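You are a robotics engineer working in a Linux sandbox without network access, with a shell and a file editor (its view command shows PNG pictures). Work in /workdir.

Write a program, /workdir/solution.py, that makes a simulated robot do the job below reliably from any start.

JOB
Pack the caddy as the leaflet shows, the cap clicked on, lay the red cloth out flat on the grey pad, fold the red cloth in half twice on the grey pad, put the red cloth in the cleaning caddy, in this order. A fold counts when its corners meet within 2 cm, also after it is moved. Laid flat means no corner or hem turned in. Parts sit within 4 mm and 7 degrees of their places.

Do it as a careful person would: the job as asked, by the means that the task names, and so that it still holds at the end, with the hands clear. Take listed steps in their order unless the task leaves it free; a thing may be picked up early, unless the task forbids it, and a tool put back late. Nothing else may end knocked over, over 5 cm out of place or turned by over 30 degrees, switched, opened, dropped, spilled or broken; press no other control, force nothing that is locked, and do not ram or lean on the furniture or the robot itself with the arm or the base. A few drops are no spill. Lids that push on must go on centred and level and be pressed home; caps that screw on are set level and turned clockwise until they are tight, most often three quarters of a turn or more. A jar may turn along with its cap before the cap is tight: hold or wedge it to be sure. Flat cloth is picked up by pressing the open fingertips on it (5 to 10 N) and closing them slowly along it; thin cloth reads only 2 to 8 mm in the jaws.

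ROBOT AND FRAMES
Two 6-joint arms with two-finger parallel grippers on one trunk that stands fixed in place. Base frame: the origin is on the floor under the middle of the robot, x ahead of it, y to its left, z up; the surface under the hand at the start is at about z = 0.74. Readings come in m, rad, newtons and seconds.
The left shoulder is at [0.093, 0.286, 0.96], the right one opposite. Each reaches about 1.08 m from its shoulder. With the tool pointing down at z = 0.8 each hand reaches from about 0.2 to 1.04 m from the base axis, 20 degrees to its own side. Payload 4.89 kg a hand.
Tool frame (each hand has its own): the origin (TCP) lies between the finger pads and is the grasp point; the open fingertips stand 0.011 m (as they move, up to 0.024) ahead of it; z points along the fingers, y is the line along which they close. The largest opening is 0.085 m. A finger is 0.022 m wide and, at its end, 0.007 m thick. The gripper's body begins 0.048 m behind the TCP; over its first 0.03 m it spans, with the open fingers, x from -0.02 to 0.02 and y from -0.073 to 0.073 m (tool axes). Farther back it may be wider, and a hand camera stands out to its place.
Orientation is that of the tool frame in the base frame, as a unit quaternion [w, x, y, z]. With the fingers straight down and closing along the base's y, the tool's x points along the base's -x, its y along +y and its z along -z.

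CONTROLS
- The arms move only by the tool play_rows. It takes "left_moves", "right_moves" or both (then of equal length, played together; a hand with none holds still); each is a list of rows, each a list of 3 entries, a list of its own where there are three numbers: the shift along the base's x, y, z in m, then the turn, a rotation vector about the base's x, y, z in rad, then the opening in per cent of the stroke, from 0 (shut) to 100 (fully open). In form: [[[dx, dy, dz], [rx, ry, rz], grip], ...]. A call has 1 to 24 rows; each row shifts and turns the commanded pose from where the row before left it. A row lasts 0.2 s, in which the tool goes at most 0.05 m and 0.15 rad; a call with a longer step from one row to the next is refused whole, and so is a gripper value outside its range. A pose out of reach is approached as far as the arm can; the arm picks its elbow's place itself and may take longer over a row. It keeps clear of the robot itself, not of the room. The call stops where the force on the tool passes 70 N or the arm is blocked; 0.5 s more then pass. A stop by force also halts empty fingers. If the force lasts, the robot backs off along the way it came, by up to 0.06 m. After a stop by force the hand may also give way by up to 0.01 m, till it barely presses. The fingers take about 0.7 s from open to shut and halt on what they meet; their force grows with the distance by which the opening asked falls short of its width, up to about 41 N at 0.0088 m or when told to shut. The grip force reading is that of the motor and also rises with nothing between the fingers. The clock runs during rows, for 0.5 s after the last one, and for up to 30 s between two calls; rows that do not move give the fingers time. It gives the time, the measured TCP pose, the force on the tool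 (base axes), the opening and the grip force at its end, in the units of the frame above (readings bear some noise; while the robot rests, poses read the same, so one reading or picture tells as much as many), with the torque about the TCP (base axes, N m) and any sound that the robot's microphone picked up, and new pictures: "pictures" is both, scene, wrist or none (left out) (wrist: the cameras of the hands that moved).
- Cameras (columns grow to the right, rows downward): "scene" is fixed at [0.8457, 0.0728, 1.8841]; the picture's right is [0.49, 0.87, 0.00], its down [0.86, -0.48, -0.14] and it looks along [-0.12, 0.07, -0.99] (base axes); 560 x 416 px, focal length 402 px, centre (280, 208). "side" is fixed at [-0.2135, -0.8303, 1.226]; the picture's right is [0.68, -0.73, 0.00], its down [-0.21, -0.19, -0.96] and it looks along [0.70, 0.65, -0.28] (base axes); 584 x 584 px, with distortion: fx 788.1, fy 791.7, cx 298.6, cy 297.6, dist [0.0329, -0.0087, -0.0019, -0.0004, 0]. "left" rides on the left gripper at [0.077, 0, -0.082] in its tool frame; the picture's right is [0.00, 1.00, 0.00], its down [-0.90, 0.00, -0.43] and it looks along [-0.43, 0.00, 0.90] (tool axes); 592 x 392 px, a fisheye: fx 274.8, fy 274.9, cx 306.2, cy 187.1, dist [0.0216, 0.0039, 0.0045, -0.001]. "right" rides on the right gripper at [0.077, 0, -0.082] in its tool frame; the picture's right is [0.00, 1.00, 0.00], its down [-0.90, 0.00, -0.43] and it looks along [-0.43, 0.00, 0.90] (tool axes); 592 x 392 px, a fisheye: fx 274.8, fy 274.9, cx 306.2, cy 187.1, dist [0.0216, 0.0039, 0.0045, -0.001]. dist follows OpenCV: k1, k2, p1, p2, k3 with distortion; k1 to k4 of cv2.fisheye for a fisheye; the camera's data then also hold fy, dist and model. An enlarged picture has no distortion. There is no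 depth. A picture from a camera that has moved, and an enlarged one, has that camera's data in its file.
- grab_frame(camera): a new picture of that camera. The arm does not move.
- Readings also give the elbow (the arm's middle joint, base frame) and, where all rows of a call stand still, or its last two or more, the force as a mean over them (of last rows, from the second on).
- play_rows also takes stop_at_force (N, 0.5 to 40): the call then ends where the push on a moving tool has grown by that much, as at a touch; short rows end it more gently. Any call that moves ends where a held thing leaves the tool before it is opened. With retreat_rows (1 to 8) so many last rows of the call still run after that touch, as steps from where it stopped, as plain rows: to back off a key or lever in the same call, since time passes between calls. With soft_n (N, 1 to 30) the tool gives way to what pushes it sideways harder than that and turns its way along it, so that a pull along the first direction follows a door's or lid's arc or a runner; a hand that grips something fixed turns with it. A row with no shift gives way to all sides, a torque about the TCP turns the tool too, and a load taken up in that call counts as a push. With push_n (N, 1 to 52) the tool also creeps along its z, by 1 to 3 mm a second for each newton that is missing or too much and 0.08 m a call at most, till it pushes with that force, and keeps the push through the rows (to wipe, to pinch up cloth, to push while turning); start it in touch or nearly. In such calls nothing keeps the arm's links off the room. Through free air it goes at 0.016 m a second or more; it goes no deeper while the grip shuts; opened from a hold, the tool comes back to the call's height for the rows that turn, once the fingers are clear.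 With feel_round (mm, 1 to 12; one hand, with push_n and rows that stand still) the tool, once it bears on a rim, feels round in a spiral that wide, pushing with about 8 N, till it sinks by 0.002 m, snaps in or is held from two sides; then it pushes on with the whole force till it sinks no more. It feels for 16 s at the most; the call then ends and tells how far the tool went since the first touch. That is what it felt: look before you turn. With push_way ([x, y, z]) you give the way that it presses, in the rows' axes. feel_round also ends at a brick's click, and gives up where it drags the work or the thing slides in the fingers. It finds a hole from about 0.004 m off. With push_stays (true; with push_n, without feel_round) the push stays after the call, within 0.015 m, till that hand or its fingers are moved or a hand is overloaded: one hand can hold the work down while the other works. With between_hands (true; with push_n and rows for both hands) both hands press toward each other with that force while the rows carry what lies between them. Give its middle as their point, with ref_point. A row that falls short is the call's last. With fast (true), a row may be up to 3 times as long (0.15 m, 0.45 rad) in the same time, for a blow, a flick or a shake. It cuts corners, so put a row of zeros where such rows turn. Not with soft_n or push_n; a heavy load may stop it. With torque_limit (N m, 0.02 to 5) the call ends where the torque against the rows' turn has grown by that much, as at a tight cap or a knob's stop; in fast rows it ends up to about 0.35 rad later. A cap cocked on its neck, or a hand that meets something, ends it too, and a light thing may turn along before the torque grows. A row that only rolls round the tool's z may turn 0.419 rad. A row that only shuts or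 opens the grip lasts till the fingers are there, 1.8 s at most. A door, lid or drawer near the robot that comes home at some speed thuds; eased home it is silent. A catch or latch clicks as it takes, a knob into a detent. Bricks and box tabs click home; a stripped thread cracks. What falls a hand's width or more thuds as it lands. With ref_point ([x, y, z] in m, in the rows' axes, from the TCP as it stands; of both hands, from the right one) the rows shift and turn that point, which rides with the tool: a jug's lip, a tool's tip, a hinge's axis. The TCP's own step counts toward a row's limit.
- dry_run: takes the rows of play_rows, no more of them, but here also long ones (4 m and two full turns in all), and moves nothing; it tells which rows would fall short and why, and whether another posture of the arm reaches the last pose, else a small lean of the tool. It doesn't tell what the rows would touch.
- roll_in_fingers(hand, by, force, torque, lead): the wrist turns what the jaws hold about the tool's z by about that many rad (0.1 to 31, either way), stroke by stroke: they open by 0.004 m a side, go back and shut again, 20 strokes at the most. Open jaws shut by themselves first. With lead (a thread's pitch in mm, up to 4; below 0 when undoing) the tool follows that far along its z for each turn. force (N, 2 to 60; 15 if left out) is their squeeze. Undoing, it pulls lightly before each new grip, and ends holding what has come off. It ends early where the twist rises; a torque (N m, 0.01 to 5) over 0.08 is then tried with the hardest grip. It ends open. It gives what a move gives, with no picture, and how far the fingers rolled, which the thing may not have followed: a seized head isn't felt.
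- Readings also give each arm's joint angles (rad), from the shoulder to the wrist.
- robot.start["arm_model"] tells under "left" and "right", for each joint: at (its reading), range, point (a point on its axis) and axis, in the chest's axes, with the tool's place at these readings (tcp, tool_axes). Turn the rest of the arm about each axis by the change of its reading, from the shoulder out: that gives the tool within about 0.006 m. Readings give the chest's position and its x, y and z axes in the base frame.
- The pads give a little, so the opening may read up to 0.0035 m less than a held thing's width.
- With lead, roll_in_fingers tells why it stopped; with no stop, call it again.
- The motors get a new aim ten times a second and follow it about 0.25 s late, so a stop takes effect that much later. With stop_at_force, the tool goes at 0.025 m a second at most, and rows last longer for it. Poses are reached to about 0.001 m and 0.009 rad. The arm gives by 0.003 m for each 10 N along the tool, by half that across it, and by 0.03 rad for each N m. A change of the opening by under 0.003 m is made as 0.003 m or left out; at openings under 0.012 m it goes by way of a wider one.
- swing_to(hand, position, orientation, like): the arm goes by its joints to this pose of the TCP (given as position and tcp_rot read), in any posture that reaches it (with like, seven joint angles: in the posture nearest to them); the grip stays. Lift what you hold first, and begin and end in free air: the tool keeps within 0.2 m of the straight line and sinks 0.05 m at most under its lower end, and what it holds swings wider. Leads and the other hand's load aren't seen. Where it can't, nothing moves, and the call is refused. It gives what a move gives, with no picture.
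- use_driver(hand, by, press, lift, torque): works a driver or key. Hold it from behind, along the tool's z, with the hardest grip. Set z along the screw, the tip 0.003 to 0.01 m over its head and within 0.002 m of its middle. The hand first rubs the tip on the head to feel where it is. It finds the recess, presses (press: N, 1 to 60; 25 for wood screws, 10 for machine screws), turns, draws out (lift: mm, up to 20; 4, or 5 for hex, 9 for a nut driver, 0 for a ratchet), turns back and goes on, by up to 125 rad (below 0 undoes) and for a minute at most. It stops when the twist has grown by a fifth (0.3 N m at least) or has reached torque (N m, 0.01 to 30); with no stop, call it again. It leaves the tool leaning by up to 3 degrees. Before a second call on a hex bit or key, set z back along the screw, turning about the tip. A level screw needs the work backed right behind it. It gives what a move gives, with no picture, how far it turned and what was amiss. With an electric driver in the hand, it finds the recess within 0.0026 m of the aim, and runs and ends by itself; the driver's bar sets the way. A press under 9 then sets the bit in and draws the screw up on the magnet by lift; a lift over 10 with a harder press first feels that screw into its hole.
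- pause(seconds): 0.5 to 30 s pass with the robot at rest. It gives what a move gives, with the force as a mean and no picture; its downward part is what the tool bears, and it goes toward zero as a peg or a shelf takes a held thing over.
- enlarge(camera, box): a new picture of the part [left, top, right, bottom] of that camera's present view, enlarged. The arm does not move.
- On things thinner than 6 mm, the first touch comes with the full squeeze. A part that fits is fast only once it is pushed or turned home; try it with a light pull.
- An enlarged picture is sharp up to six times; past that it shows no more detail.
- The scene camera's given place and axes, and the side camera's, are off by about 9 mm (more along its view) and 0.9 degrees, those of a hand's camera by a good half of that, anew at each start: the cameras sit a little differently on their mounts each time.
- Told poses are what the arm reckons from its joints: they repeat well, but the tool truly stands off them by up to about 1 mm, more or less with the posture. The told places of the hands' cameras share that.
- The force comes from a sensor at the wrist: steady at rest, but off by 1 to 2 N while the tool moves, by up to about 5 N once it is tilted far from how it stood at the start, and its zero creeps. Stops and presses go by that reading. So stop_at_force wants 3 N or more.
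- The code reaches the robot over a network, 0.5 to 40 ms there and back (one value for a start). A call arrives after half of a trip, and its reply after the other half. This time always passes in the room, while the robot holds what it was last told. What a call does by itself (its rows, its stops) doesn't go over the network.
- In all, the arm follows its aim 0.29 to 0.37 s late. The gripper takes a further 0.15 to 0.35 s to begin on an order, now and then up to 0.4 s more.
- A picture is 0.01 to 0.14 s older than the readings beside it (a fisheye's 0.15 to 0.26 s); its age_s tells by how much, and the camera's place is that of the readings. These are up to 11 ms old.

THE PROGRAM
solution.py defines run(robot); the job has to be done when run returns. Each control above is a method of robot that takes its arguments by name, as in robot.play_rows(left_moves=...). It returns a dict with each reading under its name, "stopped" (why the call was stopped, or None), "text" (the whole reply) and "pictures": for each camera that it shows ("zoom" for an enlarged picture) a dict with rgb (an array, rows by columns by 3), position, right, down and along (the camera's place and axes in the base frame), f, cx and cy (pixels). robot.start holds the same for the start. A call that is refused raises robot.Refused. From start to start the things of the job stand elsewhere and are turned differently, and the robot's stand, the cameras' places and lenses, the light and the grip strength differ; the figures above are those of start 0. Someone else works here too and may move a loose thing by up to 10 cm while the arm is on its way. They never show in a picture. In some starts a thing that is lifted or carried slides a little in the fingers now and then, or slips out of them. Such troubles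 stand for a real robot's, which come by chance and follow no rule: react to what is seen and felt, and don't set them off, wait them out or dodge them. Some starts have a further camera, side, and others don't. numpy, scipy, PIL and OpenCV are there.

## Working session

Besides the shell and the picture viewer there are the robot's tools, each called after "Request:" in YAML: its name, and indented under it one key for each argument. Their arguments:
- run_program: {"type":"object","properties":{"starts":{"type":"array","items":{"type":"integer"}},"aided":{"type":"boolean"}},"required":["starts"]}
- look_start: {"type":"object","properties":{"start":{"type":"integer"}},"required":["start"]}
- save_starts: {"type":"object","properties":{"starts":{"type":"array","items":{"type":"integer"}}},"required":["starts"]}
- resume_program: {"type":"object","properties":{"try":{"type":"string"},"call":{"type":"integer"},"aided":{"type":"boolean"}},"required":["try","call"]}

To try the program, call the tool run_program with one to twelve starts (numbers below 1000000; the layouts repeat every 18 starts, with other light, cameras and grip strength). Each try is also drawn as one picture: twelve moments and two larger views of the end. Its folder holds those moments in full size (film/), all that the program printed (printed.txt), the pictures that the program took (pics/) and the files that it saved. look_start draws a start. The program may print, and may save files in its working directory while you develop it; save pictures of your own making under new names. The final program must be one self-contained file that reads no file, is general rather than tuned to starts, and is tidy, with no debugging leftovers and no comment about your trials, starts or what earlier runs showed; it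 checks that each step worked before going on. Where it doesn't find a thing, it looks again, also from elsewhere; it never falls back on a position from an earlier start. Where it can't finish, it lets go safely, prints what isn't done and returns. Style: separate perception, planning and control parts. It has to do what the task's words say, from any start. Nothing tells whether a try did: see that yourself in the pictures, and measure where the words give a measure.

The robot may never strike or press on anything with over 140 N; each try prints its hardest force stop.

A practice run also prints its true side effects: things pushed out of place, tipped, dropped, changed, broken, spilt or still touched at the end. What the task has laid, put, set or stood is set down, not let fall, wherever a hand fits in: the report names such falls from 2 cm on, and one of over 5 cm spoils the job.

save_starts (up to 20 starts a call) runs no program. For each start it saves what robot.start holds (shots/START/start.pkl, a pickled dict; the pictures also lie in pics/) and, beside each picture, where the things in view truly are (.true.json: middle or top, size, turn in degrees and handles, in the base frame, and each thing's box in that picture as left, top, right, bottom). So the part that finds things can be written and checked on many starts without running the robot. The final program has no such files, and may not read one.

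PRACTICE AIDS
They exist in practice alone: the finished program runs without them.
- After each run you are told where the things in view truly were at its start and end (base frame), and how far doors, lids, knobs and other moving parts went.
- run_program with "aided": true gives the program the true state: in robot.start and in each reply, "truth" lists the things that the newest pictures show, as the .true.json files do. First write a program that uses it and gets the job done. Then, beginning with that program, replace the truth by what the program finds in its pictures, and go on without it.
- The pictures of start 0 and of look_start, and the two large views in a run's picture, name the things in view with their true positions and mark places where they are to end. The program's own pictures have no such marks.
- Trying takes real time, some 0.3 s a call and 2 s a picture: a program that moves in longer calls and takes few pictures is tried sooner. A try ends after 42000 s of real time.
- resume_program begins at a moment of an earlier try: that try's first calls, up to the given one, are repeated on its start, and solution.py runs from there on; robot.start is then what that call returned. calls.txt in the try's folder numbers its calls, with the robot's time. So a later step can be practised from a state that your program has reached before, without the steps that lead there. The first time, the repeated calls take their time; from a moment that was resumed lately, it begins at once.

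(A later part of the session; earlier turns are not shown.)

```bash
cd /workdir/dev; ls; wc -l src/*.py; cat v_.py; cat dbg.py
```

```text
b1.py
b2.py
b3.py
build.py
c1.py
dbg.py
e1.py
e2.py
e3.py
e4.py
e5.py
e6.py
e7.py
e8.py
ed.py
f1.py
f2.py
fake.py
grid.py
lib.py
mk.py
mont.py
see.sh
src
t
t_bot.py
t_brush.py
t_cal.py
t_cloth.py
t_col.py
t_data.py
t_end.py
t_flat.py
t_heap.py
t_heaps.py
t_held.py
t_hem.py
t_inhand.py
t_inhand2.py
t_lay.py
t_meas.py
t_parts.py
t_plan.py
t_prop.py
t_rake.py
t_sheet.py
tools.py
v_.py
var.py
x_cloth.py
    26 src/00_head.py
   114 src/10_geom.py
   189 src/20_camera.py
   137 src/25_edges.py
   181 src/30_fixtures.py
   257 src/35_parts.py
   182 src/40_cloth.py
   125 src/50_kin.py
   127 src/55_room.py
   173 src/57_grasps.py
   385 src/60_holds.py
   143 src/70_ctl.py
   269 src/72_survey.py
   217 src/75_pack.py
   262 src/80_fold.py
    66 src/90_job.py
  2853 total
KEYS, VARIANTS, TIME_LIMIT = {0: [0.8457, 0.0728, 1.8841], 1: [0.4015, -0.2242, 2.1637], 2: [0.3837, -0.1481, 2.1554], 4: [0.3955, 0.2941, 2.1313], 6: [0.4045, 0.1153, 1.786], 7: [0.5496, -0.1147, 1.8321], 11: [0.5611, 0.0115, 1.8456], 12: [0.6068, 0.1309, 1.8341], 14: [0.6174, 0.3513, 1.7768], 15: [0.537, -0.2146, 1.8199], 16: [0.791, -0.1453, 1.8386], 17: [0.5529, 0.2182, 1.7775]}, {0: {'stow': 4, 'deep': 0.03}, 1: {'stow': 2, 'deep': 0.038}, 2: {'stow': 5, 'deep': 0.045}, 4: {'stow': 4, 'deep': 0.038}, 6: {'stow': 2, 'deep': 0.03}, 7: {'stow': 5, 'deep': 0.038}, 11: {'stow': 4, 'deep': 0.045}, 12: {'stow': 2, 'deep': 0.038}, 14: {'stow': 5, 'deep': 0.03}, 15: {'stow': 4, 'deep': 0.038}, 16: {'stow': 2, 'deep': 0.045}, 17: {'stow': 5, 'deep': 0.038}}, 1150
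import pickle, time, traceback
np.set_printoptions(precision=4, suppress=True, linewidth=170)
T0 = time.time(); TRUE = {}; NPIC = [0]; LASTPIC = [0]
def log(*a):
    with open('log.txt', 'a') as f: print(*a, file=f)
def keep(name, obj): pickle.dump(obj, open(name + '.pkl', 'wb'))
def note(reply):
    for t in reply.get('truth', []) or []:
        TRUE[t['name'], 'centre' in t] = t
def truth(name, centre=True): return TRUE.get((name, centre))
def pictured(rig, cam, reply):
    note(reply); NPIC[0] += 1; LASTPIC[0] = next(iter(reply["pictures"].values()))
LIMIT = [700]
def played(rig, paths, count, options):
    r = rig.reading
    if time.time() - T0 > LIMIT[0]: raise RuntimeError('time limit')
    extra = [l[:170] for l in r['text'].split('\n') if l.strip() and not l.startswith(('left_', 'right_', 'chest', 'time_s', 'left joints', 'right joints', 'stopped', 'truth'))]
    log('    t%.1f' % r['time_s'], count, {k: v for k, v in options.items() if k != 'push_way'} or '', *['%s %s gap %.1f gf %.0f F %s' % (h[0], rig.pose(h).p, 1000 * rig.gap(h), r[h + '_grip_force'], rig.force(h).round(1)) for h in paths], 'STOP ' + r['stopped'][:130] if r['stopped'] else '', extra or '')
def off(rig, part, pose):
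    t = truth(part.name)
    if not t: return ''
    return 'err %s tilt %.1f/%s' % (((pose.p - t['centre']) * 1000).round(1), math.degrees(math.acos(min(1, abs(pose.R[2, 2])))), t.get('tilt'))
def caddy_off(rig, pose):
    t = truth('cleaning caddy')
    if not t: return ''
    return 'err %s yaw %.1f/%s' % (((pose.raised(0.021).p - t['centre']) * 1000).round(1), math.degrees(bearing(pose.R[:, 0])), t.get('yaw'))
def told(s):
    r = s.room
    log('overview caddy', caddy_off(s.rig, r.caddy), 'heap', r.heap and (r.heap.pose.p, r.heap.half), *['\n    %s %s' % (p.name, off(s.rig, p, q)) for p, q in r.loose.items()])
def where(rig, hand, part, tag):
    ld = rig.loads[hand]
    log('  at', tag, 'seat off', ((rig.pose(hand) @ ld[1]).p - rig.room.seat(part).p) * 1000 if ld else (rig.pose(hand).p - rig.room.seat(part).p) * 1000, 'T', rig.reading[hand + '_ft_torque'])
def checkpoint(rig, name):
    r = rig.room
    keep('cp_' + name, dict(cams={n: (c.correction.p, c.correction.R, c.gains) for n, c in rig.cameras.items()}, pad=(r.pad.p, r.pad.R), outline=r.outline, **({'caddy': (r.caddy.p, r.caddy.R)} if r.caddy else {}), packed=[p.name for p in r.packed], t=rig.reading['time_s']))
    log('CHECKPOINT', name, 't', rig.reading['time_s'], 'pics', NPIC[0], 'real', round(time.time() - T0))
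def resumed(robot, cp):
    """rig for a resumed run; cp is a checkpoint pickle"""
    d = pickle.load(open(cp, 'rb'))
    robot.start['pictures'] = {}
    for n in HANDS + ('scene',):
        r = robot.grab_frame(camera=n); note(r); robot.start['pictures'][n] = r['pictures'][n]
    room = Room(); rig = Rig(robot, room); survey = Survey(rig, room)
    for n, (p, R, g) in d['cams'].items():
        rig.cameras[n].correction = Pose(p, R); rig.cameras[n].gains = g
    room.pad = Pose(*d['pad']); room.packed = {p for p in PARTS if p.name in d['packed']}
    scene = View(rig.cameras['scene'], robot.start['pictures']['scene'], np.vstack([rig.balls(h) for h in HANDS]))
    room.outline = d.get('outline', None)
    if room.outline is None: room.outline = spot_table(scene, room.pad)
    room.leaflet = spot_leaflet(scene, room.pad); room.caddy = Pose(*d['caddy']) if 'caddy' in d else Caddy.spot(scene, room.table)
    for h in HANDS:
        if rig.gap(h) < 0.008: rig.asked[h] = 0.0
    return room, rig, survey
NSHEET = [0]
def true_corners(rig):
    t = truth('red cloth')
    return (np.array(t['own_corners']), t['lies_open']) if t and 'own_corners' in t else (np.zeros((0, 3)), 0)
def sheet_seen(rig, S, tag=''):
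    tc, opened = true_corners(rig); NSHEET[0] += 1
    im = np.clip(S.rgb * 200 / np.percentile(S.rgb[S.mask > 0], 95), 0, 255).astype(np.uint8).copy()
    cv2.polylines(im, [S.plan.cell(S.outline).round().astype(np.int32)], True, (255, 255, 0), 1)
    im = np.ascontiguousarray(im.transpose(1, 0, 2)[::-1, ::-1]); H, W = im.shape[:2]
    def px(p): c = S.plan.cell(p); return (int(W - 1 - c[1]), int(H - 1 - c[0]))
    for e, col in zip(S.hems(), [(0, 255, 0), (255, 160, 0), (60, 60, 255)]): cv2.polylines(im, [np.array([px(p) for p in e.line], np.int32)], False, col, 2)
    keep('sheet%02d' % NSHEET[0], dict(rgb=S.rgb.astype(np.float16), seen=S.seen, origin=S.plan.origin, z=S.plan.z, true=tc))
    for p in tc: cv2.circle(im, px(p), 4, (0, 255, 255), 2)
    cv2.putText(im, '%s %.0f%% true %.0f t%.0f' % (tag, 100 * S.share, 100 * opened if opened <= 1.5 else opened, rig.reading['time_s']), (5, 22), 0, 0.7, (255, 255, 0), 2)
    cv2.imwrite('sheet%02d.png' % NSHEET[0], im[..., ::-1])
    log('SHEET', NSHEET[0], tag, 'area %.3f' % S.share, 'true', opened, (1000 * tc).round().astype(int).tolist(), 'hems', ['%.0f/%.0f' % (1000 * e.length, 1000 * e.merit) for e in S.hems()], 't%.0f' % rig.reading['time_s'], 'real', round(time.time() - T0))
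def side_shot(rig, p, size=0.5):
    try:
        r = rig.robot.grab_frame(camera='side') if 'side' not in SIDE else None
        if r: SIDE['side'] = r['pictures']['side']
        q = SIDE['side']; L = Lens(q); e = told_pose(q); u = L.pixels(e.inverse().apply(p)); h = L.f[0] * size / 2 / np.linalg.norm(p - e.p)
        u = np.clip(u, h, L.size - h); r = rig.robot.enlarge(camera='side', box=[int(v) for v in (*(u - h), *(u + h))]); note(r); return r
    except Exception as ex:
        r = rig.robot.grab_frame(camera='scene'); note(r); return r
SIDE = {}
def tips_vs_corners(rig, hands):
    tc, _ = true_corners(rig); out = []
    for h in hands:
        tip = rig.pose(h) @ Pose([0, 0, 0.024])
        if len(tc):
            k = np.linalg.norm(tc - tip.p, axis=1).argmin(); out.append('%s gap %.1f gf %.0f corner%d in tool %s' % (h[0], 1000 * rig.gap(h), rig.squeeze(h), k, (1000 * tip.inverse().apply(tc[k])).round(0)))
        else: out.append('%s gap %.1f gf %.0f' % (h[0], 1000 * rig.gap(h), rig.squeeze(h)))
    return out
def pinched(rig, holds):
    log('  PINCHED', ['%s gap %.1f gf %.0f' % (h[0], 1000 * rig.gap(h), rig.squeeze(h)) for h in holds])
def planned(f, c):
    log('  PLAN cost %.1f way %s' % (c.cost, c.way.round(1)), 'FLIP' * getattr(c, 'flip', 0), *['%s %s yaw %.2f lean %.2f draw %.0f -> %s swing %.2f lean %.2f' % (h[0], x.p.round(3), x.yaw, np.linalg.norm(x.tilt), 1000 * x.draw, c.end[h].p.round(3), c.end[h].yaw - x.yaw, np.linalg.norm(c.end[h].tilt)) for h, x in c.start.items()])
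    fn = 'sheet%02d.png' % f.shown if hasattr(f, 'shown') else None
    if fn:
        im = cv2.imread(fn); H, W = im.shape[:2]
        def px(p): q = f.sheet.plan.cell(p); return (int(W - 1 - q[1]), int(H - 1 - q[0]))
        for x in c.start.values():
            o = x.opened().p
            for s in (1, -1): cv2.line(im, px(o + s * 0.024 * x.line + 0.011 * heading(x.yaw)), px(o + s * 0.024 * x.line - 0.011 * heading(x.yaw)), (255, 0, 255), 5)
        cv2.imwrite(fn, im)
def hung(rig, span):
    m = (rig.pose('left').p + rig.pose('right').p) / 2; m = m if m[0] > 0.5 else rig.room.pad.p
    r = side_shot(rig, at_height(m, (m[2] + 0.74) / 2), 0.55 if m[2] > 1 else 0.4); NSHEET[0] += 1
    cv2.imwrite('sheet%02d.png' % NSHEET[0], next(iter(r['pictures'].values()))['rgb'][..., ::-1])
    log('  HUNG span %.3f' % span, *tips_vs_corners(rig, HANDS), [rig.force(h).round(1) for h in HANDS])
NTIP = [0]; TIPS = [True]
def tipshot(rig, hands, tag, dz=0.0, size=0.09):
    if not TIPS[0]: return
    for h in hands:
        p = rig.pose(h).apply([0, 0, 0.022]) + dz * UP
        rig.zoom(h, p, size); NTIP[0] += 1
        cv2.imwrite('tip%02d_%03d_%s_%s.png' % (NSHEET[0], NTIP[0], h[0], tag), LASTPIC[0]['rgb'][..., ::-1])
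def corners_now(rig, tag):
    rig.rest(); note(rig.robot.grab_frame(camera='scene')); tc, o = true_corners(rig)
    log('  CORNERS', tag, 't%.0f' % rig.reading['time_s'], o, (tc * 1000).round().astype(int).tolist()); return tc
def quad_seen(f, tag):
    sheet = f.inspect(); q = Quad(sheet); sheet_seen(f.rig, sheet, tag); f.sheet = sheet; f.shown = NSHEET[0]
    log('  QUAD', (q.corners[:, :2] * 1000).round().astype(int).tolist(), 'len', (q.lengths * 1000).round(), 'blunt', (q.blunt * 1000).round(), 'dents', (q.dents * 1000).round(), 'bulge %.0f' % (1000 * q.bulge))
    return q
def balance(rig, h):
    q = rig.pose(h); F = rig.force(h); T = np.array(rig.reading[h + '_ft_torque'])
    return 'F %.1f off %.0f z %.4f' % (F[2], 1000 * (T @ q.R[:, 0]) / -max(F[2], 1), q.apply([0, 0, finger_reach(rig.gap(h))])[2])
def corner_spread(rig):
    tc, o = true_corners(rig); d = cdist(tc, tc)
    return 'pairs 01 %.0f 12 %.0f 23 %.0f 30 %.0f 02 %.0f 13 %.0f' % tuple(1000 * d[a, b] for a, b in ((0, 1), (1, 2), (2, 3), (3, 0), (0, 2), (1, 3)))
def shot(rig, tag, p=None, size=0.3):
    rig.rest(); r = side_shot(rig, rig.room.pad.p + 0.03 * UP if p is None else p, size); NTIP[0] += 1
    cv2.imwrite('tip%02d_%03d_side_%s.png' % (NSHEET[0], NTIP[0], tag), next(iter(r['pictures'].values()))['rgb'][..., ::-1])
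    tc, o = true_corners(rig); log('  SHOT', tag, o, (tc * 1000).round().astype(int).tolist(), truth('red cloth').get('top_z'), ['%s gap %.1f gf %.0f' % (h[0], 1000 * rig.gap(h), rig.squeeze(h)) for h in HANDS])
def inspected(f, sheet):
    sheet_seen(f.rig, sheet); f.sheet = sheet; f.shown = NSHEET[0]
    try:
        q = Quad(sheet)
        log('  QUAD', (q.corners[:, :2] * 1000).round().astype(int).tolist(), 'len', (q.lengths * 1000).round(), 'blunt', (q.blunt * 1000).round(), 'dents', (q.dents * 1000).round(), 'bulge %.0f' % (1000 * q.bulge))
    except Exception as e: log('  QUAD failed', e)
def debug_start(robot):
    import os, re
    note(robot.start); cwd = os.getcwd(); m = re.search(r'start(\d+)', cwd)
    key = np.round(robot.start['pictures']['scene']['position'], 4).tolist()
    n = min(KEYS, key=lambda k: np.linalg.norm(np.array(KEYS[k]) - key)) if KEYS else -1
    P.update(VARIANTS.get(n, {})); LIMIT[0] = TIME_LIMIT
    log('START', n, cwd, key, P)
KEYS, VARIANTS, TIME_LIMIT = {}, {}, 1300
```

```bash
cd /workdir/dev; cat src/80_fold.py
```

```text
# ======================================================================================
# Control: spreading, folding and stowing the cloth
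# ======================================================================================

PINCH_FORCE = 7.0
# Least openings of the shut jaws with one layer of cloth pinched up between them, and with two.
ONE_LAYER, TWO_LAYERS = 0.0017, 0.0031


class Pincher:
    """Takes hold of cloth, carries it and lets it go."""

    def __init__(self, rig, room):
        self.rig, self.room = rig, room
        self.planner = ClothPlanner(rig.arms, room)

    def holding(self, hand):
        return self.rig.asked[hand] == 0.0 and 0.0012 < self.rig.gap(hand) < 0.03

    def follow(self, steps, gaps=None, **options):
        """Takes the hands through a list of holds; returns the last."""
        path = self.planner.path(steps, 0.0 if gaps is None else gaps)
        self.rig.move(path, None if gaps is None else dict.fromkeys(path, gaps), **options)
        return steps[-1]

    def carry(self, steps, **options):
        """The same with the cloth in the fingers."""
        holds = self.follow(steps, **options)
        if not all(map(self.holding, holds)):
            raise Trouble("the cloth has slipped from the fingers")
        return holds

    def press(self, hand, force):
        """Lowers the hand from just over the cloth till it pushes on it."""
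        rig = self.rig
        idle = rig.force(hand)[2]
        for _ in range(3):
            rig.grip({hand: rig.asked[hand]}, rows=6, push_n=force, push_way=[0, 0, -1])
            if rig.force(hand)[2] - idle > 0.65 * force:
                break
        log("  press", hand, balance(rig, hand))  #D

    def pinch(self, holds, least=ONE_LAYER):
        """Presses the open fingertips on the cloth, shuts them along it and lifts it a little."""
        rig, empty, lifted = self.rig, list(holds), {}
        for hand in sorted(holds, key=lambda h: -holds[h].p[0]):
            rig.travel(hand, holds[hand].opened().pose(PINCH_GAP).raised(PINCH_HOVER), PINCH_GAP)
        for gap in PINCH_GAP + np.array([0.0, 0.006, 0.012]):
            for hand in empty:
                pose = holds[hand].opened().pose(gap)
                if gap > PINCH_GAP:
                    rig.move({hand: pose.raised(PINCH_HOVER)}, {hand: gap}, step=0.01)
                rig.move({hand: pose.raised(0.006)}, step=0.01, stop_at_force=5.0)
                self.press(hand, PINCH_FORCE)
            self.gather({hand: holds[hand] for hand in empty}, gap)
            lifted.update({h: holds[h].at(Hold.of(rig.pose(h)).p + 0.018 * UP) for h in empty})
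            try:
                rig.move({h: lifted[h].pose() for h in empty}, step=0.005)
            except Stopped:
                rig.rest()
            pinched(rig, holds)  #D
            empty = [hand for hand in holds if rig.gap(hand) < least]
            if not empty:
                return lifted
        raise Trouble("the fingers did not catch the cloth")

    def gather(self, holds, gap):
        """Shuts the pressed fingers slowly, rubbing a little; they rise as they grow longer."""
        rig, parts = self.rig, np.minimum(np.arange(1, 14) / 10, 1.0)
        gaps = np.where(gap * (1 - parts) > 0.012, gap * (1 - parts), 0.0)
        rise = finger_reach(0.0) - finger_reach(gap) - 0.0008
        rig.play({h: [rig.pose(h).shifted(t * (hold.draw * hold.line + rise * UP)
                                          + 0.0006 * (i % 2) * heading(hold.yaw)) for i, t in enumerate(parts)]
                  for h, hold in holds.items()}, dict.fromkeys(holds, gaps))

    def pinch_doubled(self, carry, lead):
        """One hand raises a ridge from the spine; the other takes that ridge by both of its layers."""
        rig, holds, second = self.rig, carry.start, other_hand(lead)
        way = inward(holds)[lead]
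        nip = holds[second].shifted(P["tip"] * UP).pose()
        rig.travel(second, rig.arms[second].drawn_in(nip.shifted(0.05 * UP + 0.04 * way)), P["gap2"])
        self.pinch({lead: holds[lead]}, TWO_LAYERS)
        rig.move({lead: holds[lead].shifted(P["ridge"] * UP + 0.012 * way).pose()}, step=0.008)
        rig.move({second: [nip.raised(0.04), nip]}, step=0.01)
        tipshot(rig, [second], "open", 0, 0.14)  #D
        rig.grip({second: 0.0})
        pinched(rig, holds)  #D
        level = self.follow([shifted(carry.level(), P["ridge"] * UP)], step=0.008)
        pinched(rig, holds)  #D
        if min(map(rig.gap, holds)) < TWO_LAYERS - 0.0003:
            raise Trouble("the fingers did not catch both layers")
        return level

    def unpinch(self, holds, gap=PINCH_GAP):
        """Opens the fingers on the cloth as they were shut, which smooths the pinch out, and lifts them."""
        opened = {h: hold.toward(hold.opened(), gap / PINCH_GAP) for h, hold in holds.items()}
        self.follow([holds] + course(holds, opened, 7), np.maximum(gap * np.minimum(np.arange(2, 10) / 7, 1.0), 0.012))
        self.withdraw(opened)

    def withdraw(self, holds):
        """Lifts the empty hands; the robot may take the end of their push for a loss, and stop."""
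        gap = max(self.rig.asked[hand] for hand in holds)
        try:
            self.follow([shifted(holds, PINCH_HOVER * UP)], [gap])
        except Stopped:
            self.follow([shifted(holds, PINCH_HOVER * UP)], [gap])

    def free_hands(self):
        """Frees the hands after trouble; cloth that hangs from one of them is laid on the pad."""
        rig, pad = self.rig, self.room.pad
        holder = next((hand for hand in HANDS if self.holding(hand)
                       and rig.pose(hand).p[2] > pad.p[2] + 0.07), None)
        for hand in HANDS:
            if hand != holder and not rig.parked(hand):
                rig.grip({hand: max(rig.gap(hand), 0.03)})
                rig.move({hand: rig.arms[hand].drawn_in(rig.pose(hand).raised(0.05))})
                rig.park(hand)
        if holder:
            try:
                self.follow(self.planner.trailing({holder: Hold.of(rig.pose(holder))}))
            finally:
                self.unpinch({holder: Hold.of(rig.pose(holder))})


class Folder(Pincher):
    """Lays the cloth flat, folds it and stows it, and looks at it after each step."""

    def __init__(self, rig, room, survey):
        super().__init__(rig, room)
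        self.survey = survey

    def inspect(self):
        sheet = self.survey.cloth()
        self.planner = ClothPlanner(self.rig.arms, self.room)
        inspected(self, sheet)  #D
        return sheet

    def lay_flat(self):
        """Lifts the cloth and lays it down again till it lies flat on the pad; returns its Quad."""
        pad, shunned, best, stalls = self.room.pad, None, 0.0, 0
        for _ in range(16):
            sheet = self.inspect()
            quad = Quad(sheet) if sheet.share > 0.9 else None
            try:
                if quad and not quad.flaw([]):
                    if np.abs(pad.inverse().apply(quad.corners)[:, :2]).max() < Pad.SIDE / 2 - 0.002:
                        return quad
                    self.slide(quad, int(np.argmax(np.array(quad.outs) @ (pad.p - quad.middle))))
                    continue
                stalls = stalls + 1 if sheet.share < best + 0.03 else 0
                best = max(best, sheet.share)
                grabs = opening_grabs(sheet, quad, shunned)
                first = (stalls if not quad else 0 if stalls % 2 == 0 else (stalls + 1) // 2 % 4) % max(len(grabs), 1)
                grab = next(filter(self.open_out, grabs[first:] + grabs[:first]), None)
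                if grab is None:
                    raise Trouble("the hands cannot reach the cloth")
                if len(grab.places) == 1:
                    shunned, best = pad.apply([-0.06, 0.27, 0.0]), 0.0
            except Trouble as trouble:
                log("TROUBLE", trouble)  #D
                self.free_hands()
        raise Trouble("the cloth does not lie flat")

    def open_out(self, grab):
        """Lifts the cloth by a grab and lays it down again; tells whether the hands could reach it."""
        alone = len(grab.places) == 1
        carry = self.planner.hauling(grab) if alone else self.planner.spreading(grab)
        if carry:
            planned(self, carry)  #D
            holds = self.pinch(carry.start)
            if alone:
                self.unpinch(self.carry(self.planner.trailing(holds)))
            else:
                self.lay_out(grab, carry, self.stretch(carry, holds))
        return carry is not None

    def stretch(self, carry, holds):
        """Takes the pinched cloth aloft and draws it taut; returns how far apart the hands then are."""
        rig = self.rig
        span = min(np.linalg.norm(holds["left"].p - holds["right"].p) - 0.002, 0.26)
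        holds = self.carry(course(holds, carry.aloft(spanned(carry.end, span)), 20, 0.5))
        if not 0.22 < span < 0.25:
            rig.rest()
            apart = course(holds, spanned(holds, 0.42), int((0.42 - span) / 0.005))
            self.carry([holds] + list(itertools.takewhile(self.planner.allows, apart)), stop_at_force=3.0)
            span = np.linalg.norm(Hold.of(rig.pose("left")).p - Hold.of(rig.pose("right")).p) - 0.003
        hung(rig, span)  #D
        return span

    def lay_out(self, grab, carry, span):
        """Trails the hanging cloth over the pad and lets it go, if it is long enough past the table's edge."""
        end = shifted(spanned(carry.end, span), max(span / 2 - 0.15, 0.0) * self.room.pad.R[:, 1])
        hang = 0.252 + min(grab.unseen / 3, 0.06)
        high, touching, trailing = carry.aloft(end), carry.aloft(end, hang), carry.hanging(end, 0.2, hang - 0.035)
        low = self.carry(course(high, touching, 4) + course(touching, trailing, 7)
                         + course(trailing, shifted(end, 0.012 * UP), 13))
        middle = self.survey.cloth_middle() if grab.drape else None
        log("  extent", middle is not None and round((middle_of(low) - middle) @ carry.way, 3))  #D
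        if middle is not None and (middle_of(low) - middle) @ carry.way > 0.105:
            self.unpinch(self.carry(course(low, self.planner.beyond_brink(end, 0.035), 7)))
            self.slide(Quad(self.inspect()), 0)
        else:
            self.unpinch(self.carry(course(low, end, 2)))

    def slide(self, quad, edge):
        """Draws the cloth by this edge to the pad's middle, under the shut fingertips."""
        rig, steps = self.rig, self.planner.sliding(quad, edge)
        for hand, pose in self.planner.poses(shifted(steps[0], PINCH_HOVER * UP)).items():
            rig.travel(hand, pose, 0.0)
        self.follow(course(shifted(steps[0], PINCH_HOVER * UP), shifted(steps[0], 0.005 * UP), 3))
        for hand in HANDS:
            self.press(hand, 4.0)
        depth = {h: (Hold.of(rig.pose(h)).p[2] - steps[0][h].p[2]) * UP for h in HANDS}
        steps = [{h: hold.shifted(depth[h]) for h, hold in holds.items()} for holds in steps]
        self.withdraw(self.follow(steps + steps[-1:]))

    def fold(self, quad, spine=None):
        """Folds the cloth in half, across the spine of an earlier fold; returns its Quad and its new spine."""
        carry = self.planner.folding(quad, spine)
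        if carry is None:
            raise Trouble("the hands cannot reach the cloth's middle line")
        planned(self, carry)  #D
        if spine is None:
            holds = self.pinch(carry.start)
        else:
            holds = self.pinch_doubled(carry, max(HANDS, key=lambda h: carry.start[h].p @ quad.outs[spine]))
        steps = self.planner.doubling(carry, holds)
        for n, tag in ((22, "up"), (14, "comb")): self.carry(steps[:n]); shot(self.rig, tag, middle_of(steps[n - 1]) - 0.05 * UP); steps = steps[n:]  #D
        holds = self.carry(steps)
        shot(self.rig, "down", middle_of(holds) - 0.05 * carry.way)  #D
        self.rig.grip(dict.fromkeys(holds, 0.022))
        ahead, rise = P["rel1" if spine is None else "rel2"]
        past = shifted(holds, ahead * carry.way + rise * UP)
        self.withdraw(self.follow(course(holds, past, 6), [0.022] * 6))
        edge = round(bearing(carry.way) / (math.pi / 2)) % 4
        quad = Quad(self.inspect())
        flaw = quad.flaw([edge] if spine is None else [0, 1])
        log("FOLD", 1 + (spine is not None), flaw, corner_spread(self.rig)); checkpoint(self.rig, "fold%d" % (1 + (spine is not None)))  #D
        if quad.sheet.share < (0.55 if spine is None else 0.3): return quad, edge  #D
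        if flaw:
            raise Trouble("the fold is not neat: " + flaw)
        return quad, edge

    def stow(self, quad, spine):
        """Lays the folded cloth in the caddy's tray."""
        carry = self.planner.stowing(quad, spine)
        if carry is None:
            raise Trouble("the hand cannot take the folded cloth to the tray")
        planned(self, carry)  #D
        holds = self.carry(self.planner.ferrying(carry, self.pinch(carry.start, TWO_LAYERS)))
        shot(self.rig, "ferry", self.rig.pose("right").p - 0.08 * UP)  #D
        hanging = Box(Pose(holds["right"].p - 0.08 * UP), (0.2, 0.2, 0.18), is_round=True)
        carry.end = shifted(carry.end, self.survey.track_caddy(hanging))
        self.planner = ClothPlanner(self.rig.arms, self.room)
        holds = self.carry(self.planner.bedding(carry, holds))
        shot(self.rig, "down", self.room.caddy.apply(Caddy.TRAY_MIDDLE))  #D
        self.unpinch(holds, 0.024 if carry.way[0] > 0.5 else PINCH_GAP)
        sheet = self.inspect()
        shot(self.rig, "stowed", self.room.caddy.apply(Caddy.TRAY_MIDDLE))  #D
        log("STOWED", corner_spread(self.rig))  #D
        if np.abs(self.room.caddy.inverse().apply(sheet.outline) - Caddy.TRAY_MIDDLE)[:, :2].max() > 0.12:
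            raise Trouble("the cloth does not lie inside the tray")
```

```bash
cd /workdir/dev; cat src/60_holds.py
```

```text
# ======================================================================================
# Planning: pinches of the cloth, and the ways along which it is carried
# ======================================================================================

SIDES = {"left": 1.0, "right": -1.0}
PINCH_GAP, PINCH_HOVER = 0.042, 0.04
P = dict(deep=0.025, tip=0.016, gap2=0.06, ridge=0.07, slope=0.42, comb=1, rel1=(0.045, -0.003), rel2=(0.04, 0.012), stow="x", ends=0)  #D


class Hold:
    """Where a hand's shut fingertips are, the hand's yaw, and its tilt as a rotation vector.

    draw is how far the hand goes along its closing line while the jaws shut on the cloth.
    """

    def __init__(self, point, yaw, tilt=(0.0, 0.0, 0.0), draw=0.0):
        self.p, self.yaw, self.tilt, self.draw = np.array(point, float), yaw, np.array(tilt, float), draw

    @classmethod
    def of(cls, pose):
        axis = np.cross(-UP, pose.R[:, 2])
        tilt = unit(axis) * math.atan2(np.linalg.norm(axis), -pose.R[2, 2])
        hold = cls(pose.p, bearing(-(turn(-tilt) @ pose.R)[:, 0]), tilt)
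        return hold.shifted(pose.p - hold.pose().p)

    @property
    def line(self):
        return heading(self.yaw + math.pi / 2)

    def at(self, point):
        return Hold(point, self.yaw, self.tilt, self.draw)

    def shifted(self, shift):
        return self.at(self.p + shift)

    def tilted(self, tilt):
        return Hold(self.p, self.yaw, self.tilt + tilt, self.draw)

    def opened(self):
        return self.shifted(-self.draw * self.line)

    def toward(self, other, part):
        return Hold(self.p + part * (other.p - self.p), self.yaw + part * (other.yaw - self.yaw),
                    self.tilt + part * (other.tilt - self.tilt), other.draw)

    def pose(self, gap=0.0):
        """The tool's pose, with the lowest edge of its fingertips at the hold's height."""
        R = turn(self.tilt) @ tool_axes(self.yaw)
        dip = 0.009 * abs(R[2, 0]) + (gap / 2 + 0.003) * abs(R[2, 1])
        return Pose(self.p - finger_reach(gap) * R[:, 2] + dip * UP, R)


def shifted(holds, shift):
    return {hand: hold.shifted(shift) for hand, hold in holds.items()}


def middle_of(holds):
    return np.mean([hold.p for hold in holds.values()], axis=0)


def inward(holds):
    """For each hand the level direction toward the other; none for a hand that works alone."""
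    return {hand: unit(at_height(middle_of(holds) - hold.p, 0.0)) for hand, hold in holds.items()}


def spanned(holds, span):
    """Two holds, this far apart about their middle."""
    return {h: holds[h].at(middle_of(holds) - span / 2 * way) for h, way in inward(holds).items()}


def course(start, end, count, rise=1.0):
    """Holds from start to end, two hands as if joined by a rod; a rise over 1 changes height late."""
    first, last = middle_of(start), middle_of(end)

    def hold(hand, t):
        a, b = (start[hand].p - first)[:2], (end[hand].p - last)[:2]
        arm = (1 - t) * np.linalg.norm(a) + t * np.linalg.norm(b)
        point = first + t * (last - first) + arm * heading(bearing(a) + t * wrap(bearing(b) - bearing(a)))
        return start[hand].toward(end[hand], t).at(at_height(point, start[hand].toward(end[hand], t ** rise).p[2]))

    return [{hand: hold(hand, t) for hand in start} for t in np.arange(1, count + 1) / count]


class Pinch:
    """Where the open fingers are set, the heading along which they close, and the price of a lean.

    The hand keeps the tilt lean all the way; it has the tilt slope only while it takes hold.
    """

    def __init__(self, point, line, cost=0.0, upright=3.0, lean=np.zeros(3), slope=np.zeros(3)):
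        self.p, self.line, self.cost, self.upright, self.lean, self.slope = point, line, cost, upright, lean, slope


class Grab:
    """One or two places by which to lift the cloth, each with the pinches that would do there.

    The cloth lies toward body from them; unseen is how much of the held hem may lie beyond them unseen.
    A pinch leaves a pleat, which falls open if it is let go over the table's edge: that is to drape.
    """

    def __init__(self, places, body=None, unseen=0.0, drape=False):
        self.places, self.body, self.unseen, self.drape = places, body, unseen, drape


def hem_grab(sheet, hem):
    """Holds near the ends of a hem, best with the fingers closing across it."""
    places = []
    for along, end in ((0.03, 1.0), (hem.length - 0.03, -1.0)):
        point, out = hem.at(along)
        places.append([Pinch(point - inset * out, bearing(out) + end * skew, cost)
                       for inset, skew, cost in ((0.029, 0.0, 0.0), (0.029, math.pi / 4, 3.0),
                                                 (0.032, -math.pi / 4, 4.0), (0.016, math.pi / 2, 5.0))])
    return Grab(places, np.cross(UP, unit(places[1][0].p - places[0][0].p)),
                max(CLOTH_SIDE - hem.length, 0.0), hem.length > 0.22 and sheet.share > 0.45)


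def tip_grab(sheet, tips):
    """Holds just inside tips of the outline, with both fingers on the cloth; None if there is no room."""
    middle, places = sheet.outline.mean(0), []
    for tip in tips:
        inside = unit(np.mean([p for p in sheet.outline if np.linalg.norm(p - tip) < 0.06], axis=0) - tip)
        pinches = [Pinch(tip + inset * inside, bearing(inside) + skew, 40 * inset)
                   for inset in (0.03, 0.04, 0.055) for skew in np.array([0, 2, 1, -1]) * math.pi / 4]
        places.append([pinch for pinch in pinches if sheet.depth(
            pinch.p + np.outer([0.025, 0.0, -0.025], heading(pinch.line))).min() > 0.002][:5])
    body = np.cross(UP, unit(tips[-1] - tips[0]))
    return Grab(places, body * math.copysign(1.0, body @ (middle - tips[0]))) if all(places) else None


def opening_grabs(sheet, quad, shunned):
    """Ways to lift the cloth so that it opens: by a hem, else by its two ends, else by one corner.

    Of cloth that is all but flat, and so has a quad, the hems at its bluntest corners come first.
    """
    hems = sheet.hems()
    if quad:
        hems.sort(key=lambda hem: -np.square(quad.blunt) @ (cdist(quad.corners, hem.line).min(1) < 0.09))
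    long = [hem for hem in hems if hem.merit > 0.08 and hem.length > 0.16]
    short = [hem_grab(sheet, hem) for hem in hems if hem not in long and hem.merit > 0.055 and hem.length > 0.12]
    ends = [tip_grab(sheet, sheet.ends())] if sheet.share < 0.7 else []
    grabs = [hem_grab(sheet, hem) for hem in long] + (ends + short if P["ends"] else short + ends)
    return list(filter(None, grabs + [tip_grab(sheet, [tip]) for tip in sheet.tips(shunned)[:2]]))


class Carry:
    """A plan for the cloth: the holds at which it is pinched and let go, and the way it is laid."""

    def __init__(self, cost, start, end, way):
        self.cost, self.start, self.end, self.way = cost, start, end, way

    def hanging(self, holds, back, height):
        """Upright holds this far short of the given ones, and this much higher."""
        return {h: hold.shifted(height * UP - back * self.way).tilted(-hold.tilt) for h, hold in holds.items()}

    def aloft(self, holds, height=0.335):
        """The holds from which the whole hanging cloth is laid."""
        return self.hanging(holds, 0.31, height)

    def level(self):
        """The holds at the start, tilted only as they are at the end."""
        return {h: Hold(hold.p, hold.yaw, self.end[h].tilt @ turn(UP * (self.end[h].yaw - hold.yaw)), hold.draw)
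                for h, hold in self.start.items()}

    def leaning(self, holds, angle):
        """The holds with the wrists ahead of the fingertips by this angle."""
        return {h: hold.tilted(angle * np.cross(UP, self.way)) for h, hold in holds.items()}


class ClothPlanner:
    """Finds postures in which the hands hold the cloth, clear of the room and of each other."""

    def __init__(self, arms, room):
        self.arms, self.room = arms, room
        self.boxes = Boxes(room.boxes(cloth=False))

    def options(self, hand, hold, level, upright):
        """(cost, hold, balls) for each lean that the hand can take; level keeps both fingertips down."""
        arm, options = self.arms[hand], []
        axes = [(0.0, hold.line)] + ([] if level else [(1.5, heading(hold.yaw))])
        for (cost, axis), lean in itertools.product(axes, np.arange(-0.72, 0.73, 0.09)):
            leaning = hold.tilted(lean * axis)
            shut, wide = leaning.pose(), leaning.opened().pose(PINCH_GAP)
            if arm.reaches(shut, 0.012) and arm.reaches(wide.raised(PINCH_HOVER), 0.008):
                free = self.boxes.gap(arm.balls(wide, PINCH_GAP))
                if free > 0.004:
                    options.append((cost + upright * lean ** 2 + 40 * max(0.015 - free, 0.0), leaning,
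                                    arm.balls(shut, 0.02)))
        return sorted(options, key=lambda option: option[0])

    @staticmethod
    def together(options):
        """The cheapest of the hands' options that leave room for each other: its cost and holds."""
        for choice in sorted(itertools.product(*options.values()), key=lambda c: sum(o[0] for o in c)):
            if len(choice) == 1 or ball_gap(choice[0][2], choice[1][2]) > 0.012:
                return sum(o[0] for o in choice), {h: o[1] for h, o in zip(options, choice)}
        return np.inf, None

    def carries(self, pinches, motion, way, cost=0.0):
        """The cheapest ways to pinch the cloth and to let it go after a motion, which is a Pose."""
        swing, choices = bearing(motion.R[:, 0]), {}
        steady = (inward({hand: options[0] for hand, options in pinches.items()}) if len(pinches) > 1
                  else dict.fromkeys(pinches, -way @ motion.R))
        for hand in pinches:
            arm, choices[hand] = self.arms[hand], []
            for pinch, side in itertools.product(pinches[hand], (1, -1)):
                start = Hold(pinch.p, pinch.line + side * math.pi / 2, pinch.lean + pinch.slope)
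                start.draw = PINCH_GAP / 2 * start.line @ steady[hand]
                start.p += start.draw * start.line
                end = Hold(motion.apply(start.p), start.yaw + swing, motion.R @ pinch.lean, start.draw)
                roll = arm.roll(start.pose()) - swing + wrap(arm.outward(end.p) - arm.outward(start.p))
                if abs(roll) < arm.roll_limit - 0.3:
                    first, last = (self.options(hand, hold, hold is start, pinch.upright) for hold in (start, end))
                    if first and last:
                        choices[hand].append((pinch.cost + first[0][0] + last[0][0], pinch.cost, first, last))
        carries = []
        for choice in sorted(itertools.product(*choices.values()), key=lambda c: sum(o[0] for o in c)):
            if len(carries) > 2 and sum(o[0] for o in choice) > min(c.cost for c in carries) - cost:
                break
            a, start = self.together({h: o[2] for h, o in zip(choices, choice)})
            b, end = self.together({h: o[3] for h, o in zip(choices, choice)}) if start else (a, None)
            if end:
                carries.append(Carry(cost + a + b + sum(o[1] for o in choice), start, end, way))
        return carries

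    def feasible(self, carries, steps):
        """The cheapest carry for which the hands can follow the holds that steps(carry) gives."""
        return next((carry for carry in sorted(carries, key=lambda c: c.cost)[:12]
                     if all(map(self.allows, steps(carry)))), None)

    def allows(self, holds):
        try:
            return bool(self.poses(holds))
        except Trouble:
            return False

    def spreading(self, grab):
        """How to lift the cloth by a grab and lay it toward the robot, with the same face up if possible."""
        pad, points = self.room.pad, np.array([place[0].p for place in grab.places])
        goal = pad.apply([-0.13 - min(grab.unseen / 4, 0.025), 0.005 + min(grab.unseen / 2, 0.055), 0.002])
        way = -pad.R[:, 0]
        for body in (grab.body, -grab.body):
            swing = wrap(bearing(-way) - bearing(body))
            if abs(swing) < 2.0:
                R = turn(UP * swing)
                order = 1 if (R @ (points[0] - points[1])) @ pad.R[:, 1] > 0 else -1
                carry = self.feasible(
                    self.carries(dict(zip(HANDS, grab.places[::order])), Pose(goal - R @ points.mean(0), R), way),
                    lambda c: course(c.start, c.aloft(c.end), 10, 0.5) + course(c.aloft(c.end), c.end, 6)
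                    + [self.beyond_brink(c.end, 0.035)])
                if carry:
                    carry.flip = body is not grab.body  #D
                    return carry
        return None

    def beyond_brink(self, holds, distance):
        """The holds, shifted toward the robot till they are this far past the table's edge."""
        pad = self.room.pad
        return shifted(holds, -(pad.inverse().apply(middle_of(holds))[0] + self.room.brink + distance) * pad.R[:, 0])

    def sliding(self, quad, edge):
        """The holds by which the shut fingertips draw the cloth, by this edge, to the pad's middle."""
        out, sheet = quad.outs[edge], quad.sheet
        now = Pose(at_height(quad.midpoint(edge), self.room.pad.p[2]), turn(UP * bearing(out)))
        breadth = now.inverse().apply(sheet.outline)[:, 1]
        goal = self.room.pad @ Pose(np.zeros(3), turn(UP * edge * math.pi / 2))
        motion = goal @ Pose([CLOTH_SIDE / 2, -(breadth.min() + breadth.max()) / 2, 0.0]) @ now.inverse()
        points = []
        for side in (1, -1):
            line = now.apply([[-0.022 - run, side * (quad.lengths[edge] / 2 - 0.035 - run / 2), 0.0]
                              for run in np.arange(0.0, 0.1, 0.005)])
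            points.append(line[np.argmax(sheet.depth(line) > 0.016)])
        points.sort(key=lambda point: -point[1] - 0.3 * point[0])
        for order, yaw in itertools.product((1, -1), (0.0, 0.6, -0.6, 1.5)):
            start = {h: Hold(point, SIDES[h] * yaw) for h, point in zip(HANDS, points[::order])}
            end = {h: Hold(motion.apply(hold.p), hold.yaw + bearing(motion.R[:, 0])) for h, hold in start.items()}
            steps = [start] + course(start, end, 14)
            if all(map(self.allows, steps)):
                return steps
        raise Trouble("the hands have no room to slide the cloth")

    def hauling(self, grab):
        """How one hand lifts the cloth by a grab and trails it over the pad."""
        carries, pinches = [], grab.places[0]
        for hand, cost in (("left", 0.0), ("right", 1.0)):
            carries += self.carries({hand: pinches}, Pose(np.zeros(3)), np.zeros(3), cost)
        return self.feasible(carries, lambda c: self.trailing(c.start))

    def trailing(self, holds):
        """The holds by which one hand takes the cloth aloft and lays it across the pad."""
        pad, (hand, hold), arms = self.room.pad, next(iter(holds.items())), self.arms
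        last = pad.apply([-0.06, 0.27 if hand == "left" else 0.2, 0.006])
        first = pad.apply([0.05, -0.08, 0.42])
        high, end = ({hand: Hold(point, hold.yaw + arms[hand].outward(point) - arms[hand].outward(hold.p))}
                     for point in (first, last))
        up = {hand: hold.shifted(0.2 * UP).tilted(-hold.tilt)}
        return course(holds, up, 7) + course(up, high, 12, 0.6) + course(high, high, 2) + course(high, end, 22)

    def folding(self, quad, spine):
        """How to lift the cloth by its middle line, across an earlier fold's spine, and lay it doubled."""
        pad, carries = self.room.pad, []
        comb = spine is not None or P["comb"]
        way = pad.R[:, 0] if comb else -pad.R[:, 1]
        goal = pad.apply([0.02, 0.01, 0.006] if comb else [0.0, -0.045, 0.006])
        for edge in range(4) if spine is None else ((spine + 1) % 4, (spine + 3) % 4):
            sides = [(edge - 1) % 4, (edge + 1) % 4]
            ends = np.array([quad.midpoint(side) for side in sides])
            middle, out, pinches = ends.mean(0), np.cross(unit(ends[1] - ends[0]), UP), []
            for end, side in zip(ends, sides):
                away = unit(end - middle)
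                inset, lean, slope = ((0.017, 0.0, 0.0) if spine is None else (0.012, 0.14, 0.0) if side == spine
                                      else (P["deep"], 0.14, P["slope"]))
                pinches.append([Pinch(end - inset * away, bearing(out), 0.0, 3.0 if spine is None else 15.0,
                                      lean * np.cross(UP, away), slope * np.cross(UP, away))])
            swing = wrap(bearing(way) - bearing(out))
            if abs(swing) < 2.0:
                R = turn(UP * swing)
                for order in (1, -1):
                    carries += self.carries(dict(zip(HANDS, pinches[::order])), Pose(goal - R @ middle, R), way, abs(swing))
        return self.feasible(carries, lambda c: self.doubling(c, c.level()))

    def doubling(self, carry, holds):
        """The holds by which the pinched middle line rises, goes back and draws its flaps over the table's edge."""
        up, end = shifted(carry.level(), 0.165 * UP), carry.leaning(carry.end, 0.5)
        if carry.way[0] < 0.5:
            back = shifted(carry.end, 0.16 * UP - 0.36 * carry.way)
            low, mid = shifted(back, -0.022 * UP), shifted(back, -0.06 * UP + 0.18 * carry.way)
            return course(holds, up, 8) + course(up, back, 14) + course(back, low, 3) + course(low, mid, 12) + course(mid, end, 14, 1.2)
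        back = shifted(self.beyond_brink(carry.end, 0.06), 0.16 * UP)
        low = shifted(back, -0.125 * UP)
        over = carry.leaning(shifted(low, 0.14 * carry.way - 0.012 * UP), 0.5)
        return (course(holds, up, 8) + course(up, back, 14) + course(back, low, 7)
                + course(low, over, 10) + course(over, end, 9))

    def stowing(self, quad, spine):
        """How to lift the folded cloth by the edge that is its spine and lay it in the tray."""
        caddy, out, carries = self.room.caddy, quad.outs[spine], []
        pinch = Pinch(quad.midpoint(spine) - 0.012 * out, bearing(out), slope=0.08 * np.cross(UP, out))
        for cost, way, goal in ((P["stow"] != "x", [1.0, 0.0, 0.0], [0.008, 0.0, 0.014]),
                                (P["stow"] == "x", [0.0, -1.0, 0.0], [-0.031, -0.05, 0.014])):
            R = turn(UP * (bearing(caddy.R @ way) - bearing(out)))
            carries += self.carries({"right": [pinch]}, Pose(caddy.apply(goal) - R @ pinch.p, R), caddy.R @ way, 10 * cost)
        return self.feasible(carries, lambda c: self.ferrying(c, c.start) + self.bedding(c, self.ferrying(c, c.start)[-1]))

    def before_tray(self, carry):
        """The holds at which the folded cloth hangs against the outside of the caddy's wall."""
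        if carry.way[0] > 0.5:
            return shifted(self.beyond_brink(carry.hanging(carry.end, 0.0, 0.0), 0.05), 0.055 * UP)
        return carry.hanging(carry.end, 0.207, 0.125)

    def ferrying(self, carry, holds):
        """The holds by which the folded cloth rises and goes over to the caddy."""
        up = shifted(holds, 0.155 * UP)
        over = {h: hold.at(at_height(hold.p, up[h].p[2] + 0.015)) for h, hold in self.before_tray(carry).items()}
        return course(holds, up, 9) + course(up, over, 15)

    def bedding(self, carry, holds):
        """The holds by which the hanging folded cloth is drawn over the caddy's wall into the tray."""
        low = self.before_tray(carry)
        inside = carry.hanging(carry.end, 0.09, 0.05 if carry.way[0] > 0.5 else 0.07)
        end = carry.end if carry.way[0] > 0.5 else carry.leaning(carry.end, 0.25)
        return course(holds, low, 7) + course(low, inside, 11) + course(inside, end, 9)

    def poses(self, holds, gap=0.0):
        """Poses for these holds, leaning as little more as reach and room demand."""
        for apart in np.arange(0.0, 0.7, 0.06):
            poses = {}
            for (hand, hold), way in zip(holds.items(), inward(holds).values()):
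                arm = self.arms[hand]
                outward = np.cross(heading(arm.outward(hold.p)), UP)
                leaning = (hold.tilted(apart * np.cross(UP, -way) + lean * outward).pose(gap)
                           for lean in np.arange(0.0, 1.2, 0.03))
                poses[hand] = next((pose for pose in leaning if arm.reaches(pose, 0.005)), None)
                if poses[hand] is None:
                    raise Trouble("the %s hand does not reach where the cloth has to go" % hand)
            balls = [self.arms[h].balls(pose, gap) for h, pose in poses.items()]
            if min(map(self.boxes.gap, balls)) < 0.002:
                break
            if len(balls) == 1 or ball_gap(*balls) > 0.008:
                return poses
        raise Trouble("the hands have no room to carry the cloth")

    def path(self, steps, gaps=0.0):
        """For each hand, the poses for a list of holds."""
        poses = [self.poses(holds, gap) for holds, gap in zip(steps, np.broadcast_to(gaps, len(steps)))]
        return {hand: [step[hand] for step in poses] for hand in poses[0]}
```

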